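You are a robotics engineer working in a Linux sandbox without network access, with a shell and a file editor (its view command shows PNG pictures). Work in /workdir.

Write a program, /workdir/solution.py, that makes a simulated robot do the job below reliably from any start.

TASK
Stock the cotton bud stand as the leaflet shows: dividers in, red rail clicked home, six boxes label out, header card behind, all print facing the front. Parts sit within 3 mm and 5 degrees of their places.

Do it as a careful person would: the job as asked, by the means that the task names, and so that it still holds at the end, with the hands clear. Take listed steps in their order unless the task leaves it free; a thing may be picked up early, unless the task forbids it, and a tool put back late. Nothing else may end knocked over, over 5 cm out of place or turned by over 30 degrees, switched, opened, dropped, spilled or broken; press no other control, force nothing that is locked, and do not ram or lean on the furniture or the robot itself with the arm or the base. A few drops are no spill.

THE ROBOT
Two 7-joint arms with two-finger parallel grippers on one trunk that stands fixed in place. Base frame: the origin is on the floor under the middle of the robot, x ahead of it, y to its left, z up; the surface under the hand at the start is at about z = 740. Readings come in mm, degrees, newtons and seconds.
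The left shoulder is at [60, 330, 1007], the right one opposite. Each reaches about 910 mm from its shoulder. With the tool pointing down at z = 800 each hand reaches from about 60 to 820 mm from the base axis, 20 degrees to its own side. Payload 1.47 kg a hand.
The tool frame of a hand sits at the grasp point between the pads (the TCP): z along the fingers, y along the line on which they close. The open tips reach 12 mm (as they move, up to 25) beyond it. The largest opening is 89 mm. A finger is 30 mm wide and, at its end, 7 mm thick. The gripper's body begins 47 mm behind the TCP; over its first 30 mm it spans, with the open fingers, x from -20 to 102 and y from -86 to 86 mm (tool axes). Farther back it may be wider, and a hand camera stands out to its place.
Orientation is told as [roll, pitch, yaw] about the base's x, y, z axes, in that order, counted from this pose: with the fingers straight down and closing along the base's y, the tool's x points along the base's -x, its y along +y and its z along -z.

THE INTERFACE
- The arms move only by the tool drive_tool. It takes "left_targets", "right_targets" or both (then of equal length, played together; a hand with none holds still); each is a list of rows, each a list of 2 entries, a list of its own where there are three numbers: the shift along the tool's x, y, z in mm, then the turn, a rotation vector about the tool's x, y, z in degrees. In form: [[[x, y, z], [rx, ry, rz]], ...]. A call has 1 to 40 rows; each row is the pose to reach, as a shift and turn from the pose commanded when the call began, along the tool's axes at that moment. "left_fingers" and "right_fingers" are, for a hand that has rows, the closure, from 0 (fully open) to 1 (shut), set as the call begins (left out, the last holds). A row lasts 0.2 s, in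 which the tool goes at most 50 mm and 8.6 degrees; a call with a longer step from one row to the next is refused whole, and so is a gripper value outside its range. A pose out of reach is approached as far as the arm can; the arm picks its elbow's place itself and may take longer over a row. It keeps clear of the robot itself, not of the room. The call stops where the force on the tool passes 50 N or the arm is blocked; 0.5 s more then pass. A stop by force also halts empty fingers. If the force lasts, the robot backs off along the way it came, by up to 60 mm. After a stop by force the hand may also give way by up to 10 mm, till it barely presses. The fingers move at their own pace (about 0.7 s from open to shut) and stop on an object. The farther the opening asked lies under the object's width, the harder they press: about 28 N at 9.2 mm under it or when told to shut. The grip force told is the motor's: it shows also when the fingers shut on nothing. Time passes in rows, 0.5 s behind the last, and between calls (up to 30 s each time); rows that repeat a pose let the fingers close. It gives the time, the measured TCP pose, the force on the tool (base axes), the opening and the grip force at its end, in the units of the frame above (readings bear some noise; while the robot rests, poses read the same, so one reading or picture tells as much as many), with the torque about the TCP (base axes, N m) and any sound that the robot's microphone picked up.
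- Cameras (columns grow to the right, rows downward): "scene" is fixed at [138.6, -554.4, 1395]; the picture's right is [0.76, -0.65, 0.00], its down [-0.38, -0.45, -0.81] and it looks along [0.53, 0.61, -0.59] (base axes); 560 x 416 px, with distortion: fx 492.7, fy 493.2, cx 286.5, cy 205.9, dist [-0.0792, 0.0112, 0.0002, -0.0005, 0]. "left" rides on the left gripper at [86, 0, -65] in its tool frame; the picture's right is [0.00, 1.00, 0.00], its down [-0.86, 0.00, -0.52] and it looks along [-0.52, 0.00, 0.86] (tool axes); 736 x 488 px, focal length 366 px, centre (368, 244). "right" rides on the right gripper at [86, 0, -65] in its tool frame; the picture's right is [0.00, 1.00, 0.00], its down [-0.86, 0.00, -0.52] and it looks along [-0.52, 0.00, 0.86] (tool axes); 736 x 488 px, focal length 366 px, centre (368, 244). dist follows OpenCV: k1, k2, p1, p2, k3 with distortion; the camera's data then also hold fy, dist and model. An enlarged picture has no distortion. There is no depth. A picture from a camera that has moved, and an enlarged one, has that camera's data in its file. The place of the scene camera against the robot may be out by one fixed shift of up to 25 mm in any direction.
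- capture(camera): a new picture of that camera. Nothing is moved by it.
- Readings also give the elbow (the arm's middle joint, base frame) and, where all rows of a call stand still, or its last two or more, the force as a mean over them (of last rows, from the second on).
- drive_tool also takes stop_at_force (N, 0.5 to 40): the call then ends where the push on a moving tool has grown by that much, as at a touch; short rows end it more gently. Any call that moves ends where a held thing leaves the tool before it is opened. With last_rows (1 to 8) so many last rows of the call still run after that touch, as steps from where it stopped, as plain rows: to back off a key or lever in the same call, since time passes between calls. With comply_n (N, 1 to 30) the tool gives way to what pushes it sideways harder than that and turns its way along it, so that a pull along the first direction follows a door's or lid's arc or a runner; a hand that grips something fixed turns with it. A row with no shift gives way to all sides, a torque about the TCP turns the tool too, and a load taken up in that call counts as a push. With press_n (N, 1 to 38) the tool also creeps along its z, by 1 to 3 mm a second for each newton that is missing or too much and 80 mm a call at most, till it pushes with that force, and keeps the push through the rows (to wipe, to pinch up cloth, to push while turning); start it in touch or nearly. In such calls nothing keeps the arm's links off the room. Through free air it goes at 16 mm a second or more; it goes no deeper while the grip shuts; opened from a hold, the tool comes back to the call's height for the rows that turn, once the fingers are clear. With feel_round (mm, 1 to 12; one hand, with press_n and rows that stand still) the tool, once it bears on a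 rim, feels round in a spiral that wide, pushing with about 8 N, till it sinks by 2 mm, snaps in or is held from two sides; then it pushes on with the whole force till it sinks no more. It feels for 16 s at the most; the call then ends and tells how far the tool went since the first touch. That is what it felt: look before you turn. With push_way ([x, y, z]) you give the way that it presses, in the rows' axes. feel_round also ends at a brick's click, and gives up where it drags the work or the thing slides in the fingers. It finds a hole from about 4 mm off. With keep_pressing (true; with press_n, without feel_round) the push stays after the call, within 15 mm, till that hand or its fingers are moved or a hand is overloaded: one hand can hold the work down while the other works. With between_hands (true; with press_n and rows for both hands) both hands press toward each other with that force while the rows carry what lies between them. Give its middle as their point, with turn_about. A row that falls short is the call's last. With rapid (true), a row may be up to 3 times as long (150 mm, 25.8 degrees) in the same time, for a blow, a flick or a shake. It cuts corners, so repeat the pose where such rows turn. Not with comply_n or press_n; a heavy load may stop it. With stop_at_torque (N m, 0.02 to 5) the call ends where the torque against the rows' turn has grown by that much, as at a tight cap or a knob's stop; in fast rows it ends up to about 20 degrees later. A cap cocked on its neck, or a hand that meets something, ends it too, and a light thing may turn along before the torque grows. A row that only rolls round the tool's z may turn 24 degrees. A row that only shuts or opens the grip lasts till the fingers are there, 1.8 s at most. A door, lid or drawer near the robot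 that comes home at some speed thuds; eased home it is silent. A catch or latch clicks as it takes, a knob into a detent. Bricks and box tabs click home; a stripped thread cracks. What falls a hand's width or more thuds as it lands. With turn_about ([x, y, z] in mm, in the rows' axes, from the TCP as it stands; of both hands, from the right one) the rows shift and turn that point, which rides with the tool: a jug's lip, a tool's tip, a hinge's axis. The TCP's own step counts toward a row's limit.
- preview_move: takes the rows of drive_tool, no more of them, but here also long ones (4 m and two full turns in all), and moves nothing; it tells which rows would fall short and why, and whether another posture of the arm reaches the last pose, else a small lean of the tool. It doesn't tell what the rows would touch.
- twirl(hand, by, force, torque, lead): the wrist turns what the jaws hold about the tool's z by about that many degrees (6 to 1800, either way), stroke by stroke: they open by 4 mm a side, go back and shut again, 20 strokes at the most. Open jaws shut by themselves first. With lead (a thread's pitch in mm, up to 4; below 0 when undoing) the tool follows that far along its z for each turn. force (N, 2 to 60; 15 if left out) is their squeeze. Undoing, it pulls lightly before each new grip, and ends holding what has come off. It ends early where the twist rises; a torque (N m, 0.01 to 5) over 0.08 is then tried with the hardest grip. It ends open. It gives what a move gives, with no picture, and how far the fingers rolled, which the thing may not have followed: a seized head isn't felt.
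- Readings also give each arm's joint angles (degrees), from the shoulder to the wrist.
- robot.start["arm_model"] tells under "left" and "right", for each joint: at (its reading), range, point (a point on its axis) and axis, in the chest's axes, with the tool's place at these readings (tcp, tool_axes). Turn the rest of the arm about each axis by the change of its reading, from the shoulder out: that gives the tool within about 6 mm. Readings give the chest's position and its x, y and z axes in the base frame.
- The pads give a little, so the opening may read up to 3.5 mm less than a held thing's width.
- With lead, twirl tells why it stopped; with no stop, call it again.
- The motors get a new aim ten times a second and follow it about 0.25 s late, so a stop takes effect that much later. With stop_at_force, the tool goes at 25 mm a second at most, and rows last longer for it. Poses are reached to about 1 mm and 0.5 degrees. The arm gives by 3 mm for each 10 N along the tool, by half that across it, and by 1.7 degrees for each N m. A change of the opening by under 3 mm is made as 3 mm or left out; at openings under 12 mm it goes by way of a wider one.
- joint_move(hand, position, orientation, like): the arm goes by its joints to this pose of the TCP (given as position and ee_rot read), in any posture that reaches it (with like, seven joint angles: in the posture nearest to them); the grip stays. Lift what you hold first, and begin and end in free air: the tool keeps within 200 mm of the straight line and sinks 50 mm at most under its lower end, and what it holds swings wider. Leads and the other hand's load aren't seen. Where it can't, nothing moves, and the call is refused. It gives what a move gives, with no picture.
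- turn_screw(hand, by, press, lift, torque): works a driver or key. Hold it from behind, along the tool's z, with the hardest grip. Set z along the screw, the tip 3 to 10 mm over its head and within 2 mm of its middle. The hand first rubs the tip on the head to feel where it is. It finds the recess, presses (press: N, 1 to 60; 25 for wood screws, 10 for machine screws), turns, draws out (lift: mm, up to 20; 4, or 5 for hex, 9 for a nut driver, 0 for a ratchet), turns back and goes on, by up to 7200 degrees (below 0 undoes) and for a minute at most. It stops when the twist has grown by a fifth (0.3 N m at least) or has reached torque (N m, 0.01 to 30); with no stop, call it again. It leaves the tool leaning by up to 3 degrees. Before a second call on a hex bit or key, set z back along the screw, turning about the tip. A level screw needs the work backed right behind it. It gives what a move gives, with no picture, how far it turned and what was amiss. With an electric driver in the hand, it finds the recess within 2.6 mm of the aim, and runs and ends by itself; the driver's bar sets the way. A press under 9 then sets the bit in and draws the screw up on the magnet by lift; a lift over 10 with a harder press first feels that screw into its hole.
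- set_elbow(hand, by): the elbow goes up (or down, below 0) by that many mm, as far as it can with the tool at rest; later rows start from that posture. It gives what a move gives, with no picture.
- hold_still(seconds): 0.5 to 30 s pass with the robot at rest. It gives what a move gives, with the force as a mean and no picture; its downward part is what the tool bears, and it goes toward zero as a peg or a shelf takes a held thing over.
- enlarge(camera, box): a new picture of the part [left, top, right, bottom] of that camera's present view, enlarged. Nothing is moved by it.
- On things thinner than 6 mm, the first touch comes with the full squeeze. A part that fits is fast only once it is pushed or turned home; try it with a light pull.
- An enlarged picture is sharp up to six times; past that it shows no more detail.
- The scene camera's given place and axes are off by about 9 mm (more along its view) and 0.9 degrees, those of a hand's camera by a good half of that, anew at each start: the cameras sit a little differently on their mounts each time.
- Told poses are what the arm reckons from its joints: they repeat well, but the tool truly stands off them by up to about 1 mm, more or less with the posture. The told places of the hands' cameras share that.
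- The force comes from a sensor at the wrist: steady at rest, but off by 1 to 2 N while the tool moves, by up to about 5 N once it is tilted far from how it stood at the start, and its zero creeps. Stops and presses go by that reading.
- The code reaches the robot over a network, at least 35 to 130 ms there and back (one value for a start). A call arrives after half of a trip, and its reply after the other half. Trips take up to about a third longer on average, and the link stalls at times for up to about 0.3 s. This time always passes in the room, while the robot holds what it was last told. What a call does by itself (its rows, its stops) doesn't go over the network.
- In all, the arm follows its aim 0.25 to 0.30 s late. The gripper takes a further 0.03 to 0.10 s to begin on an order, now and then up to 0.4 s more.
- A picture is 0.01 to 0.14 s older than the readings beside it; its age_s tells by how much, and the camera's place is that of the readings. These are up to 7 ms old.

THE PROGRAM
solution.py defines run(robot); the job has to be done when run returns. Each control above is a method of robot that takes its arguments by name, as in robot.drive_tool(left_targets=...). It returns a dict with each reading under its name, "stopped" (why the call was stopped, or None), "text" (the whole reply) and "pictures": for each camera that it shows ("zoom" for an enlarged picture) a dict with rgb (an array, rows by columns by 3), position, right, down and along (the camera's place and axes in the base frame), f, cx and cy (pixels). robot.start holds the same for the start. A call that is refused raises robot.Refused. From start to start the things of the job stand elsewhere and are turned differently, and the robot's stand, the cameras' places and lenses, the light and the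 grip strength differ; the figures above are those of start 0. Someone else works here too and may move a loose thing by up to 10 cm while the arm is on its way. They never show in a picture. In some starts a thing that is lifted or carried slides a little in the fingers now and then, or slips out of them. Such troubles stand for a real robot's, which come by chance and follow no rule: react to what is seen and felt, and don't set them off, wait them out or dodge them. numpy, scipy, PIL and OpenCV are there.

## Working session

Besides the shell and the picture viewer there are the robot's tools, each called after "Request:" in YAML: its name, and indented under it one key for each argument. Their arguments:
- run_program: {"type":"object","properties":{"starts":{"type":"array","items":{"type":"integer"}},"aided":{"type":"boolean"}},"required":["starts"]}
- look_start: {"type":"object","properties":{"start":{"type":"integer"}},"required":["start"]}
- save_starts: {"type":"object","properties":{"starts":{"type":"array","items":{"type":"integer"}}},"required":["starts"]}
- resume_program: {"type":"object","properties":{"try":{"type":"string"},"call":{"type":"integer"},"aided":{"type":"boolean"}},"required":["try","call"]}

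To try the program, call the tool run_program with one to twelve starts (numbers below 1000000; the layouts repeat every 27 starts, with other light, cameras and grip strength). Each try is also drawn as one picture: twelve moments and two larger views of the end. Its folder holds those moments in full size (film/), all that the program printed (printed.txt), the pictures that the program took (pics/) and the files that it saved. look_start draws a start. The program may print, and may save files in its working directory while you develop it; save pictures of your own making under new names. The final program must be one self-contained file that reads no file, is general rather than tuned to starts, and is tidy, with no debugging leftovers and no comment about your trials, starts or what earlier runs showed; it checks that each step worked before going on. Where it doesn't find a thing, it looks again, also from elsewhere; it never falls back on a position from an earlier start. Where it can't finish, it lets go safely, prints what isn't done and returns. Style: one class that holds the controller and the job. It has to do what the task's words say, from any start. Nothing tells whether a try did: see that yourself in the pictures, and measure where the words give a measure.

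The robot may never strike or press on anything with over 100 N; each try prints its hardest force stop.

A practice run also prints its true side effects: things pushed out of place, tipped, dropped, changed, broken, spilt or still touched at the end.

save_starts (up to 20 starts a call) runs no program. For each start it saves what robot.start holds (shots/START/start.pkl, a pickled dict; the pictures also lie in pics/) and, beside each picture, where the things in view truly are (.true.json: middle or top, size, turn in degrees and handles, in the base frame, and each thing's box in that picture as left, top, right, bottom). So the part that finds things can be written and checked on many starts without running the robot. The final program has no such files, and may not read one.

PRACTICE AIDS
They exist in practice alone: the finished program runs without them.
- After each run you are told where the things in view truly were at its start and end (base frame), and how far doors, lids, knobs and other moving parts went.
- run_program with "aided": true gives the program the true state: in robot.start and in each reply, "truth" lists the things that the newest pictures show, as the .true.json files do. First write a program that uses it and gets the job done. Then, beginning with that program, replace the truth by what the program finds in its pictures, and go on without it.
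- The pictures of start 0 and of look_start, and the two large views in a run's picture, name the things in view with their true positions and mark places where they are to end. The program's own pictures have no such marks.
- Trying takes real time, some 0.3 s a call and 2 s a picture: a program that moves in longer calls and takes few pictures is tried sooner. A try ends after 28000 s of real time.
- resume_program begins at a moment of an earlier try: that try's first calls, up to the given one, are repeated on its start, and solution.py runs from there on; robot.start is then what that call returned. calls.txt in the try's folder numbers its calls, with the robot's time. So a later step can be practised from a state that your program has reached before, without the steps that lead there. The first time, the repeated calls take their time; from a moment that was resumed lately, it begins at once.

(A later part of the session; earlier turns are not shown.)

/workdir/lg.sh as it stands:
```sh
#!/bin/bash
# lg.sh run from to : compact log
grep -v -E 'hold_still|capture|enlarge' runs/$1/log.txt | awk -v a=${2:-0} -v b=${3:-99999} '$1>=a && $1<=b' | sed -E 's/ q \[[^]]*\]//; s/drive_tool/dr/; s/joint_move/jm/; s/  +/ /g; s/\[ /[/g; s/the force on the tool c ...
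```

Request:
run_program:
  starts: [1,8,2,4,3,16]
  aided: true

```text
start 1: the program ran to its end; ended at 1701 s after 996 calls; force stops 0; side effects: none; picture: runs/033_start1/film.png
truly, at the start (base frame, mm): cotton bud stand middle [671.0, 46.0, 780.0], turned -84.0 degrees; lane divider middle [714.0, 462.0, 798.0], turned 21.0 degrees; lane divider middle [589.0, -339.0, 798.0], turned -13.0 degrees; header card middle [700.0, 500.0, 841.0], turned 21.0 degrees; new bud box middle [435.0, 305.0, 778.0], turned -82.0 degrees; new bud box middle [515.0, 301.0, 778.0], turned 92.0 degrees; new bud box middle [640.0, 325.0, 778.0], turned -79.0 degrees; new bud box middle [441.0, -208.0, 778.0], turned 80.0 degrees; new bud box middle [627.0, -224.0, 778.0], turned -86.0 degrees; new bud box middle [735.0, -262.0, 778.0], turned -59.0 degrees; price rail middle [465.0, 49.0, 761.0], turned -75.0 degrees; large wash carton middle [400.0, 728.0, 807.0], turned -96.0 degrees; rail rest middle [465.0, 49.0, 747.0], turned -75.0 degrees; price card middle [290.0, 730.0, 776.0], turned 180.0 degrees; price card rest middle [290.0, 730.0, 751.0], turned -180.0 degrees; small cream carton middle [500.0, 730.0, 785.0], turned -177.0 degrees
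truly, at the end (base frame, mm): cotton bud stand middle [671.0, 46.0, 780.0], turned -84.0 degrees; lane divider middle [663.0, 103.0, 799.0], turned 6.0 degrees; lane divider middle [676.0, -11.0, 799.0], turned 6.0 degrees; header card middle [740.0, 54.0, 871.0], turned -84.0 degrees; new bud box middle [683.0, 163.0, 844.0], turned -84.0 degrees; new bud box middle [613.0, 156.0, 796.0], turned -84.0 degrees; new bud box middle [696.0, 49.0, 844.0], turned -84.0 degrees; new bud box middle [638.0, -73.0, 796.0], turned -84.0 degrees; new bud box middle [707.0, -66.0, 844.0], turned -84.0 degrees; new bud box middle [626.0, 41.0, 796.0], turned -84.0 degrees; price rail middle [601.0, 39.0, 762.0], turned -84.0 degrees; divider rest middle [589.0, -339.0, 755.0], turned -13.0 degrees; rail rest middle [465.0, 49.0, 747.0], turned -75.0 degrees; almond tester middle [520.0, -485.0, 792.0], turned -10.0 degrees; wild fig tester middle [605.0, -475.0, 792.0], turned -78.0 degrees; card rest middle [707.0, 480.0, 755.0], turned 21.0 degrees
drops [0, 2]
Setback: the right divider slipped out of the fingers.
Setback: the rail slipped out of the fingers.
Setback: the rail is not to be found.
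Setback: the rail is not to be found.
Setback: the way to the rail is not free.
Setback: the rail is not to be found.
Setback: the rail is not to be found.
Setback: the rail is not to be found.
Setback: the rail is not to be found.
Setback: the rail is not to be found.
The stand is stocked.
cpu 197 calls 996

start 8: the program ran to its end; ended at 400 s after 215 calls; force stops 0; side effects: none; picture: runs/033_start8/film.png
truly, at the start (base frame, mm): cotton bud stand middle [716.0, 98.0, 780.0], turned -89.0 degrees; lane divider middle [645.0, 498.0, 798.0], turned 4.0 degrees; lane divider middle [743.0, -321.0, 798.0], turned 30.0 degrees; header card middle [643.0, 538.0, 841.0], turned 4.0 degrees; new bud box middle [541.0, 351.0, 778.0], turned 114.0 degrees; new bud box middle [643.0, 353.0, 778.0], turned 80.0 degrees; new bud box middle [751.0, 372.0, 778.0], turned -87.0 degrees; new bud box middle [520.0, -152.0, 778.0], turned 160.0 degrees; new bud box middle [667.0, -183.0, 778.0], turned -101.0 degrees; new bud box middle [852.0, -160.0, 778.0], turned -115.0 degrees; price rail middle [546.0, 94.0, 761.0], turned -98.0 degrees; rail rest middle [546.0, 94.0, 747.0], turned -98.0 degrees; card rest middle [644.0, 518.0, 755.0], turned 4.0 degrees; almond tester middle [570.0, -435.0, 792.0], turned -10.0 degrees
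truly, at the end (base frame, mm): cotton bud stand middle [716.0, 98.0, 780.0], turned -89.0 degrees; lane divider middle [714.0, 155.0, 799.0], turned 1.0 degrees; lane divider middle [715.0, 40.0, 799.0], turned 1.0 degrees; header card middle [725.0, 544.0, 863.0], turned 4.0 degrees; new bud box middle [541.0, 351.0, 778.0], turned 114.0 degrees; new bud box middle [643.0, 353.0, 778.0], turned 80.0 degrees; new bud box middle [751.0, 372.0, 778.0], turned -87.0 degrees; new bud box middle [520.0, -152.0, 778.0], turned 160.0 degrees; new bud box middle [667.0, -183.0, 778.0], turned -101.0 degrees; new bud box middle [854.0, -158.0, 778.0], turned -115.0 degrees; price rail middle [600.0, 91.0, 743.0], turned -96.0 degrees; almond tester middle [570.0, -435.0, 792.0], turned -10.0 degrees
drops [0, 2]
Setback: the right divider slipped out of the fingers.
Setback: the rail slipped out of the fingers.
Setback: no rail can be brought to its place.
Setback: no rail can be brought to its place.
Setback: no rail can be brought to its place.
Setback: no rail can be brought to its place.
Setback: no rail can be brought to its place.
Setback: no rail can be brought to its place.
Setback: no rail can be brought to its place.
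Not done: rail, box, box, box, box, box, box, card
cpu 65 calls 215

start 2: the program ran to its end; ended at 1349 s after 755 calls; force stops 0; side effects: none; picture: runs/033_start2/film.png
truly, at the start (base frame, mm): cotton bud stand middle [692.0, 91.0, 780.0], turned -96.0 degrees; lane divider middle [593.0, 492.0, 798.0], turned -14.0 degrees; lane divider middle [631.0, -330.0, 798.0], turned -21.0 degrees; header card middle [602.0, 532.0, 841.0], turned -14.0 degrees; new bud box middle [428.0, 302.0, 778.0], turned -77.0 degrees; new bud box middle [609.0, 367.0, 778.0], turned 101.0 degrees; new bud box middle [753.0, 352.0, 778.0], turned -95.0 degrees; new bud box middle [454.0, -168.0, 778.0], turned 84.0 degrees; new bud box middle [564.0, -189.0, 778.0], turned -127.0 degrees; new bud box middle [685.0, -173.0, 778.0], turned -139.0 degrees; price rail middle [527.0, 101.0, 761.0], turned -84.0 degrees; large wash carton middle [400.0, 778.0, 807.0], turned -96.0 degrees; price card middle [290.0, 780.0, 776.0], turned -180.0 degrees; price card rest middle [290.0, 780.0, 751.0], turned -180.0 degrees; small cream carton middle [500.0, 780.0, 785.0], turned -177.0 degrees; rail rest middle [527.0, 101.0, 747.0], turned -84.0 degrees
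truly, at the end (base frame, mm): cotton bud stand middle [674.0, 88.0, 780.0], turned -89.0 degrees; lane divider middle [673.0, 146.0, 799.0], turned 0.0 degrees; lane divider middle [673.0, 31.0, 799.0], turned 1.0 degrees; header card middle [748.0, 90.0, 871.0], turned -89.0 degrees; new bud box middle [699.0, 89.0, 844.0], turned -90.0 degrees; new bud box middle [630.0, 204.0, 796.0], turned -89.0 degrees; new bud box middle [698.0, 204.0, 844.0], turned -89.0 degrees; new bud box middle [631.0, -27.0, 796.0], turned -89.0 degrees; new bud box middle [701.0, -26.0, 844.0], turned -90.0 degrees; new bud box middle [629.0, 87.0, 796.0], turned -89.0 degrees; price rail middle [604.0, 87.0, 762.0], turned -89.0 degrees; rail rest middle [527.0, 101.0, 747.0], turned -84.0 degrees; card rest middle [597.0, 509.0, 755.0], turned -14.0 degrees; divider rest middle [631.0, -330.0, 755.0], turned -21.0 degrees; almond tester middle [520.0, -435.0, 792.0], turned -10.0 degrees; wild fig tester middle [605.0, -425.0, 792.0], turned -78.0 degrees
drops [3, 5, 7]
Setback: the box 3 slipped out of the fingers.
Setback: the box 5 slipped out of the fingers.
Setback: the box 6 is not where it was.
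Setback: the box 6 slipped out of the fingers.
Setback: the rail is not to be found.
Setback: the rail is not to be found.
Setback: the rail is not to be found.
The stand is stocked.
cpu 187 calls 755

start 4: the program ran to its end; ended at 269 s after 145 calls; force stops 0; side effects: none; picture: runs/033_start4/film.png
truly, at the start (base frame, mm): cotton bud stand middle [679.0, 33.0, 780.0], turned -93.0 degrees; lane divider middle [745.0, 455.0, 798.0], turned 26.0 degrees; lane divider middle [595.0, -375.0, 798.0], turned 17.0 degrees; header card middle [727.0, 491.0, 841.0], turned 26.0 degrees; new bud box middle [518.0, 348.0, 778.0], turned -131.0 degrees; new bud box middle [613.0, 289.0, 778.0], turned 90.0 degrees; new bud box middle [771.0, 316.0, 778.0], turned -94.0 degrees; new bud box middle [470.0, -210.0, 778.0], turned 62.0 degrees; new bud box middle [586.0, -235.0, 778.0], turned -81.0 degrees; new bud box middle [739.0, -227.0, 778.0], turned -72.0 degrees; price rail middle [517.0, 72.0, 761.0], turned -80.0 degrees; rail rest middle [517.0, 72.0, 747.0], turned -80.0 degrees
truly, at the end (base frame, mm): cotton bud stand middle [679.0, 33.0, 780.0], turned -93.0 degrees; lane divider middle [680.0, 276.0, 742.0], turned -89.0 degrees; lane divider middle [675.0, -25.0, 799.0], turned -3.0 degrees; header card middle [801.0, 528.0, 863.0], turned 26.0 degrees; new bud box middle [607.0, 291.0, 778.0], turned 79.0 degrees; new bud box middle [772.0, 317.0, 778.0], turned -93.0 degrees; new bud box middle [470.0, -210.0, 778.0], turned 62.0 degrees; new bud box middle [586.0, -235.0, 778.0], turned -81.0 degrees; new bud box middle [739.0, -227.0, 778.0], turned -72.0 degrees; price rail middle [517.0, 72.0, 761.0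], turned -80.0 degrees; almond tester middle [520.0, -485.0, 792.0], turned -10.0 degrees
drops [1, 4, 9]
Setback: the left divider slipped out of the fingers.
Setback: no divider can be brought to its place.
Setback: no divider can be brought to its place.
Setback: no divider can be brought to its place.
Setback: no divider can be brought to its place.
Setback: no divider can be brought to its place.
Setback: no divider can be brought to its place.
Setback: no divider can be brought to its place.
Not done: divider, rail, box, box, box, box, box, box, card
cpu 56 calls 145

start 3: the program ran to its end; ended at 472 s after 270 calls; force stops 0; side effects: none; picture: runs/033_start3/film.png
truly, at the start (base frame, mm): cotton bud stand middle [633.0, -50.0, 780.0], turned -89.0 degrees; lane divider middle [685.0, 366.0, 798.0], turned 16.0 degrees; lane divider middle [742.0, -439.0, 798.0], turned -30.0 degrees; header card middle [674.0, 405.0, 841.0], turned 16.0 degrees; new bud box middle [476.0, 215.0, 778.0], turned -83.0 degrees; new bud box middle [563.0, 227.0, 778.0], turned 72.0 degrees; new bud box middle [800.0, 216.0, 778.0], turned 31.0 degrees; new bud box middle [503.0, -302.0, 778.0], turned 64.0 degrees; new bud box middle [606.0, -354.0, 778.0], turned -86.0 degrees; new bud box middle [695.0, -299.0, 778.0], turned -109.0 degrees; price rail middle [459.0, -37.0, 761.0], turned -81.0 degrees; rail rest middle [459.0, -37.0, 747.0], turned -81.0 degrees; almond tester middle [520.0, -585.0, 792.0], turned -10.0 degrees; wild fig tester middle [605.0, -575.0, 792.0], turned -78.0 degrees; divider rest middle [742.0, -439.0, 755.0], turned -30.0 degrees; olive leaf tester middle [690.0, -585.0, 792.0], turned -110.0 degrees
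truly, at the end (base frame, mm): cotton bud stand middle [633.0, -50.0, 780.0], turned -89.0 degrees; lane divider middle [629.0, 7.0, 799.0], turned 1.0 degrees; lane divider middle [633.0, -108.0, 799.0], turned 1.0 degrees; header card middle [754.0, 428.0, 863.0], turned 16.0 degrees; new bud box middle [476.0, 215.0, 778.0], turned -83.0 degrees; new bud box middle [563.0, 227.0, 778.0], turned 72.0 degrees; new bud box middle [800.0, 216.0, 778.0], turned 31.0 degrees; new bud box middle [503.0, -302.0, 778.0], turned 64.0 degrees; new bud box middle [606.0, -354.0, 778.0], turned -86.0 degrees; new bud box middle [695.0, -299.0, 778.0], turned -109.0 degrees; price rail middle [515.0, -35.0, 743.0], turned -82.0 degrees
drops [2, 6, 8]
Setback: the rail slipped out of the fingers.
Setback: the fingers did not close on the rail.
Setback: the fingers did not close on the rail.
Setback: the fingers did not close on the rail.
Setback: the fingers did not close on the rail.
Setback: the fingers did not close on the rail.
Setback: the fingers did not close on the rail.
Setback: the fingers did not close on the rail.
Not done: rail, box, box, box, box, box, box, card
cpu 61 calls 270

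start 16: the program ran to its end; ended at 1296 s after 746 calls; force stops 0; side effects: none; picture: runs/033_start16/film.png
truly, at the start (base frame, mm): cotton bud stand middle [643.0, 100.0, 780.0], turned -90.0 degrees; lane divider middle [543.0, 482.0, 798.0], turned -3.0 degrees; lane divider middle [709.0, -327.0, 798.0], turned 11.0 degrees; header card middle [546.0, 522.0, 841.0], turned -3.0 degrees; new bud box middle [495.0, 381.0, 778.0], turned -78.0 degrees; new bud box middle [593.0, 378.0, 778.0], turned 85.0 degrees; new bud box middle [775.0, 380.0, 778.0], turned -138.0 degrees; new bud box middle [466.0, -148.0, 778.0], turned 77.0 degrees; new bud box middle [563.0, -202.0, 778.0], turned -104.0 degrees; new bud box middle [694.0, -184.0, 778.0], turned -55.0 degrees; price rail middle [457.0, 106.0, 761.0], turned -102.0 degrees; rail rest middle [457.0, 106.0, 747.0], turned -102.0 degrees; card rest middle [545.0, 502.0, 755.0], turned -3.0 degrees
truly, at the end (base frame, mm): cotton bud stand middle [642.0, 100.0, 780.0], turned -90.0 degrees; lane divider middle [641.0, 157.0, 799.0], turned 0.0 degrees; lane divider middle [641.0, 43.0, 799.0], turned 0.0 degrees; header card middle [716.0, 100.0, 871.0], turned -90.0 degrees; new bud box middle [668.0, 101.0, 844.0], turned -90.0 degrees; new bud box middle [667.0, 215.0, 844.0], turned -90.0 degrees; new bud box middle [599.0, 215.0, 796.0], turned -90.0 degrees; new bud box middle [597.0, -15.0, 796.0], turned -90.0 degrees; new bud box middle [668.0, -15.0, 844.0], turned -90.0 degrees; new bud box middle [600.0, 100.0, 796.0], turned -91.0 degrees; price rail middle [572.0, 100.0, 762.0], turned -90.0 degrees; card rest middle [544.0, 499.0, 755.0], turned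 -3.0 degrees; rail rest middle [457.0, 106.0, 747.0], turned -102.0 degrees; almond tester middle [520.0, -435.0, 792.0], turned -10.0 degrees; wild fig tester middle [605.0, -425.0, 792.0], turned -78.0 degrees
drops [2, 6, 8]
Setback: the rail slipped out of the fingers.
Setback: the rail is not to be found.
Setback: the rail is not to be found.
Setback: the box 5 slipped out of the fingers.
Setback: the box 6 slipped out of the fingers.
Setback: the rail is not to be found.
Setback: the rail is not to be found.
The stand is stocked.
cpu 186 calls 746
```

```bash
cd /workdir; W=200 ./lg.sh 033_start3 140 200 | grep -A22 "fallen?" | head -42 | cut -c1-190; echo; grep -h "hand over\|fallen?\|DROP" runs/033_start{1,8,16,4}/log.txt | cut -c1-150 | awk '!($1 in s){s[$1]=1;print}' | head -40
```

```text
171 # fallen? [rail [532.1 -32.4 741.5] [89. -0.1 -82.5] s=0.72 n=1066]
171 # plan rail left 7.65 5.5 32 [-84.5 21.99 16. 90. -0. -0. ]
172 jm right t 313.7 [400.1, -330.0, 1159.6] [-0.2, -0.1, -179.8] F [0.0, 0.0, 0.1] w 88.4 0.1 
173 dr left t 315.3 [491.8, -79.7, 1034.5] [9.4, 19.6, -79.0] F [0.0, 0.4, 0.3] w 51.6 0.0 
174 jm left t 318.1 [524.5, -37.3, 912.0] [-10.1, 1.1, -175.8] F [-0.3, 0.1, 0.9] w 51.6 0.0 
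175 jm left t 320.9 [506.0, 49.2, 807.2] [1.0, 0.3, 97.4] F [-0.1, 0.4, 0.7] w 51.6 0.0 
176 dr left t 322.0 [505.8, 49.4, 791.4] [1.0, 0.3, 97.5] F [-0.3, -0.1, 0.3] w 51.6 0.0 
178 # close look [rail [531.4 -31.9 742.3] [89.8 0. -82.4] s=0.93 n=63]
179 dr left t 324.2 [504.7, 49.2, 792.9] [0.1, 0.0, 97.5] F [0.0, 0.3, 0.4] w 51.6 0.1 
180 dr left t 325.9 [504.8, 49.4, 772.1] [0.2, 0.0, 97.5] F [-0.6, 0.5, 0.3] w 51.6 0.0 
181 dr left t 328.7 [504.9, 49.4, 768.5] [0.2, 0.0, 97.5] F [-0.3, 0.3, 1.0] w 51.6 0.6 stopped in row 11 (left hand): TOUCH
182 dr left t 329.7 [504.8, 49.5, 770.8] [0.1, 0.0, 97.5] F [-0.4, 0.1, 0.3] w 51.6 0.0 
183 dr left t 330.9 [504.9, 49.4, 770.8] [0.1, 0.0, 97.5] F [-0.5, 0.2, 0.3] w 51.6 0.1 
184 dr left t 332.4 [504.6, 49.9, 791.9] [0.1, 0.0, 97.5] F [-0.2, 0.1, 0.0] w 51.6 0.0 
184 # Traceback (most recent call last):
186 dr left t 337.6 [504.3, 50.1, 851.7] [0.1, 0.0, 97.5] F [-0.2, 0.2, 0.4] w 51.6 0.1 
186 # plan rail left 7.62 5.5 32 [-84.5 21.99 16. 90. -0. -0. ]
187 dr left t 339.1 [504.3, 50.1, 851.5] [0.1, 0.0, 97.5] F [-0.4, 0.3, 0.4] w 51.6 0.1 
188 jm left t 340.1 [504.1, 49.9, 808.0] [0.2, -0.1, 97.5] F [-0.4, 0.4, 0.7] w 51.6 0.1 
189 dr left t 341.1 [504.4, 49.7, 792.1] [0.2, 0.0, 97.5] F [-0.2, 0.3, 0.6] w 51.6 0.1 
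191 # close look [rail [531.6 -31.5 742.4] [89.9 -0. -82.4] s=0.93 n=63]
192 dr left t 343.3 [504.4, 49.7, 792.3] [0.1, 0.0, 97.5] F [-0.2, 0.5, 0.5] w 51.6 0.1 
193 dr left t 345.0 [504.9, 50.1, 772.4] [0.2, 0.0, 97.5] F [-0.5, 0.0, 0.5] w 51.6 0.1 

58 # DROP [right divider [652.9 -85.3 839.9] [0.  0.  1.6] s=0.95 n=207] 18 22
83 # fallen? [right divider [600.  -82.  759.1] [-92.2 -14.1  14.9] s=0.91 n=935]
96 # hand over [-33.81 -14.6   32.11 -89.16 -14.44 -14.44] [ 14.79   0.    95.84 178.46   0.    23.49]
203 # DROP [rail [499.   42.7 785.3] [  0.   -1.  -77.5] s=0.94 n=331] 4 10
231 # fallen? [rail [827.3  43.1 786.1] [147.1  -1.7 -88.4] s=0.22 n=540]
256 # fallen? [rail [838.9  76.  786.3] [148.1   1.3 -87. ] s=0.20 n=568]
281 # fallen? [rail [503.5  42.2 739.2] [ -0.3   0.  -76.9] s=0.77 n=949]
568 # fallen? [rail [613.1 -69.8 775.7] [ -0.    0.1 -83.8] s=0.31 n=840]
615 # fallen? [rail [597.3  46.2 757.5] [-88.4   0.1 -83.7] s=0.89 n=333]
670 # fallen? [rail [455.8  35.2 750.9] [-90.    0.  -74.7] s=0.53 n=706]
942 # fallen? [rail [ 720.6 -271.3  887.2] [23.6 -2.  95.2] s=0.15 n=494]
967 # fallen? [rail [718.9  60.  952.3] [-28.5  26.  -43.9] s=0.13 n=619]
57 # DROP [right divider [ 735.1 -241.   835.7] [ 0.2 -0.1 23.3] s=0.90 n=293] 8 25
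179 # DROP [rail [577.9  94.  787.3] [  0.1  -1.8 -93.1] s=0.86 n=345] 4 8
206 # fallen? [rail [584.7  92.8 741.6] [-88.   -0.1 -95.7] s=0.72 n=1065]
151 # DROP [rail [504.   96.  788.1] [  0.   -2.3 -95. ] s=0.94 n=271] 5 9
181 # fallen? [rail [503.5  71.  771.2] [ -5.1   0.1 -94.2] s=0.44 n=1056]
205 # fallen? [rail [723.6  98.7 810.6] [ 93.3  -0.1 -89.9] s=0.40 n=718]
229 # fallen? [rail [504.1 106.  744.7] [  3.3  -0.1 -94.2] s=0.65 n=999]
362 # DROP [box 5 [583.9 -44.8 824.6] [  5.2  -0.1 -72.3] s=0.76 n=793] 13 25
388 # fallen? [box 5 [587.5 -52.7 777.2] [ -9.3   1.5 -80.2] s=0.88 n=1554]
461 # DROP [box 6 [547.7 -69.1 829.5] [   6.4    0.  -158.3] s=0.70 n=387] 24 36
487 # fallen? [box 6 [480.5 -90.2 793.7] [-36.   89.7 157.8] s=0.74 n=1105]
687 # fallen? [rail [806.8  13.4 759. ] [32.2  3.8 84.5] s=0.16 n=198]
714 # fallen? [rail [811.6 -70.6 741.6] [-37.1  -0.3  87.5] s=0.45 n=365]
112 # DROP [left divider [718.8 287.3 840.4] [-0.1  0.1 19.7] s=0.90 n=203] 12 22
136 # fallen? [left divider [732.1 276.6 741.4] [ 89.9   0.1 -89.3] s=0.93 n=661]
```

```bash
cd /workdir && ls && wc -l src/*.py
```

```text
build.py
core.py
dev
lay.png
lay.py
lg.sh
m.png
m2.png
m3.png
o.png
o1
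o2
old
p
pics
res.sh
runs
shots
solution.py
src
start0
t.py
t2.py
t3.py
t4.py
tab.py
   383 src/a_shapes.py
   330 src/b_motion.py
   225 src/c_vision.py
   175 src/d_finding.py
   193 src/e_planning.py
   279 src/f_hands.py
   285 src/g_mending.py
   124 src/h_job.py
  1994 total
```

```bash
cd /workdir && cat src/h_job.py
```

```text
    # ---- The job ----

    def sits(self, slot, views):
        """The pose in the stand of a slot's part if the views show it in its place, print to the front; or None."""
        part, place, foot = slot.part, self.things['stand'].pose @ slot.place, 12 * Z
        slack = (2, 2, 2, 1, 1, 1) if part.kind == 'box' else (2, 0.3, 2, 1, 1, 0.2)
        seen, = self.refine([moved(part, pose=place, pivot=foot, slack=np.array(slack))], views, 1.5, 2,
                            place @ shift(*foot) @ turn(Y, 90))
        self.note('check', seen, to_step(inv(place) @ seen.pose), self.printed(seen, views))
        mm, degrees = gap(place @ shift(*part.model.middle), self.right_way_round(seen, views) @ shift(*part.model.middle))
        return slot.place @ inv(place) @ seen.pose if seen.score > 0.55 and mm < 3.4 and degrees < 4 else None

    def admit(self, slot, views):
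        """Makes a slot's part one with the stand if the views show it in its place; tells whether they do."""
        slot.sits = self.sits(slot, views)
        slot.part.lost = slot.sits is None
        if slot.part.lost:
            self.things[slot.part.name] = slot.part
        else:
            self.things.pop(slot.part.name, None)
        self.restock()
        return not slot.part.lost

    def restock(self):
        self.things['stand'].model = stocked([(slot.part.model, slot.sits) for slot in self.slots if slot.sits is not None])

    def fetch(self, slot):
        """Picks up a part for a slot, or does what has to come first; a part that went astray goes first."""
        parts = [thing for thing in self.things.values() if thing.kind == slot.kind]
        for some in [[part] for part in parts if part.astray] + [[part for part in parts if not part.astray]]:
            plan = self.choose(some, self.ways_into(slot))
            if plan:
                return self.lift(plan)
            for part in sorted(some, key=lambda part: centre(part)[0]):
                if part.rest == 'card rest' and part.kind == 'divider' and self.things['card'].pose[2, 2] > 0.99:
                    return self.slide_card()
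                ways = self.spots(part) if part.kind == 'box' else [Record(poses=[shift(z=120) @ part.pose], cost=0)]
                plan = self.choose([part], ways, 25, anyhow=True)
                if plan:
                    self.lift(plan)
                    return self.set_down(plan.put) if part.kind == 'box' else None
        raise RuntimeError(f'no {slot.kind} can be brought to its place')

    def fill(self, slot):
        """Gets a part into a slot, changing the hold on it till one serves."""
        if slot is self.slots[3] and not self.held and self.setbacks < 3:
            self.draw_stand()
        for _ in range(7):
            if not self.held:
                self.fetch(slot)
            elif self.way_for_held(self.ways_into(slot)):
                return self.insert(slot)
            elif slot.kind == 'box':
                self.set_down()
            else:
                self.hand_over(slot)
        raise RuntimeError(f'no hold on a {slot.kind} serves')

    def inspect(self):
        """Looks the stocked stand over from both sides; tells whether all that shows still sits in its place."""
        for hand in HANDS:
            self.watch(hand)
        views = self.sight_stand('left')
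        for slot in self.slots[2:]:
            slot.sits = None
            self.restock()
            self.admit(slot, views)
        return all(slot.sits is not None for slot in self.slots)

    def advance(self):
        """Does the next step of the job; tells whether the job is done."""
        if not self.surveyed:
            self.take_stock()
            return False
        for slot in self.slots:
            if slot.part and slot.sits is None:
                slot.part.lost = True
        for thing in list(self.things.values()):
            if thing.lost:
                self.find_again(thing)
        for slot in self.slots:
            if slot.sits is None:
                self.fill(slot)
                return False
        return self.inspect()

    def give_up(self):
        """Sets down what is held, takes the hands clear, and tells what is not done."""
        if self.held:
            with suppress(RuntimeError, self.robot.Refused):
                self.set_down()
        if self.held:
            with suppress(RuntimeError, self.robot.Refused):
                self.drive(self.held.hand, shift(z=-500) @ self.aimed[self.held.hand], pace=5, touch=4)
                self.let_go(self.held, min(self.held.grasp.width + 14, 88))
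        for hand in HANDS:
            with suppress(RuntimeError, self.robot.Refused):
                self.go_home(hand)
        print('Not done:', ', '.join(slot.kind for slot in self.slots if slot.sits is None) or 'the last look')

    def work(self):
        """Does step after step, and tries again after a setback, but not without end."""
        for _ in range(50):
            try:
                if self.setbacks:
                    self.back_off()
                if self.advance():
                    print('The stand is stocked.')
                    return
                self.setbacks = 0
            except (RuntimeError, self.robot.Refused) as trouble:
                print(f'Setback: {trouble}.')
                self.setbacks += 1
                if self.setbacks > 7:
                    break
        self.give_up()

    def note(self, *things):
        pass


def run(robot):
    Stocker(robot).work()
```

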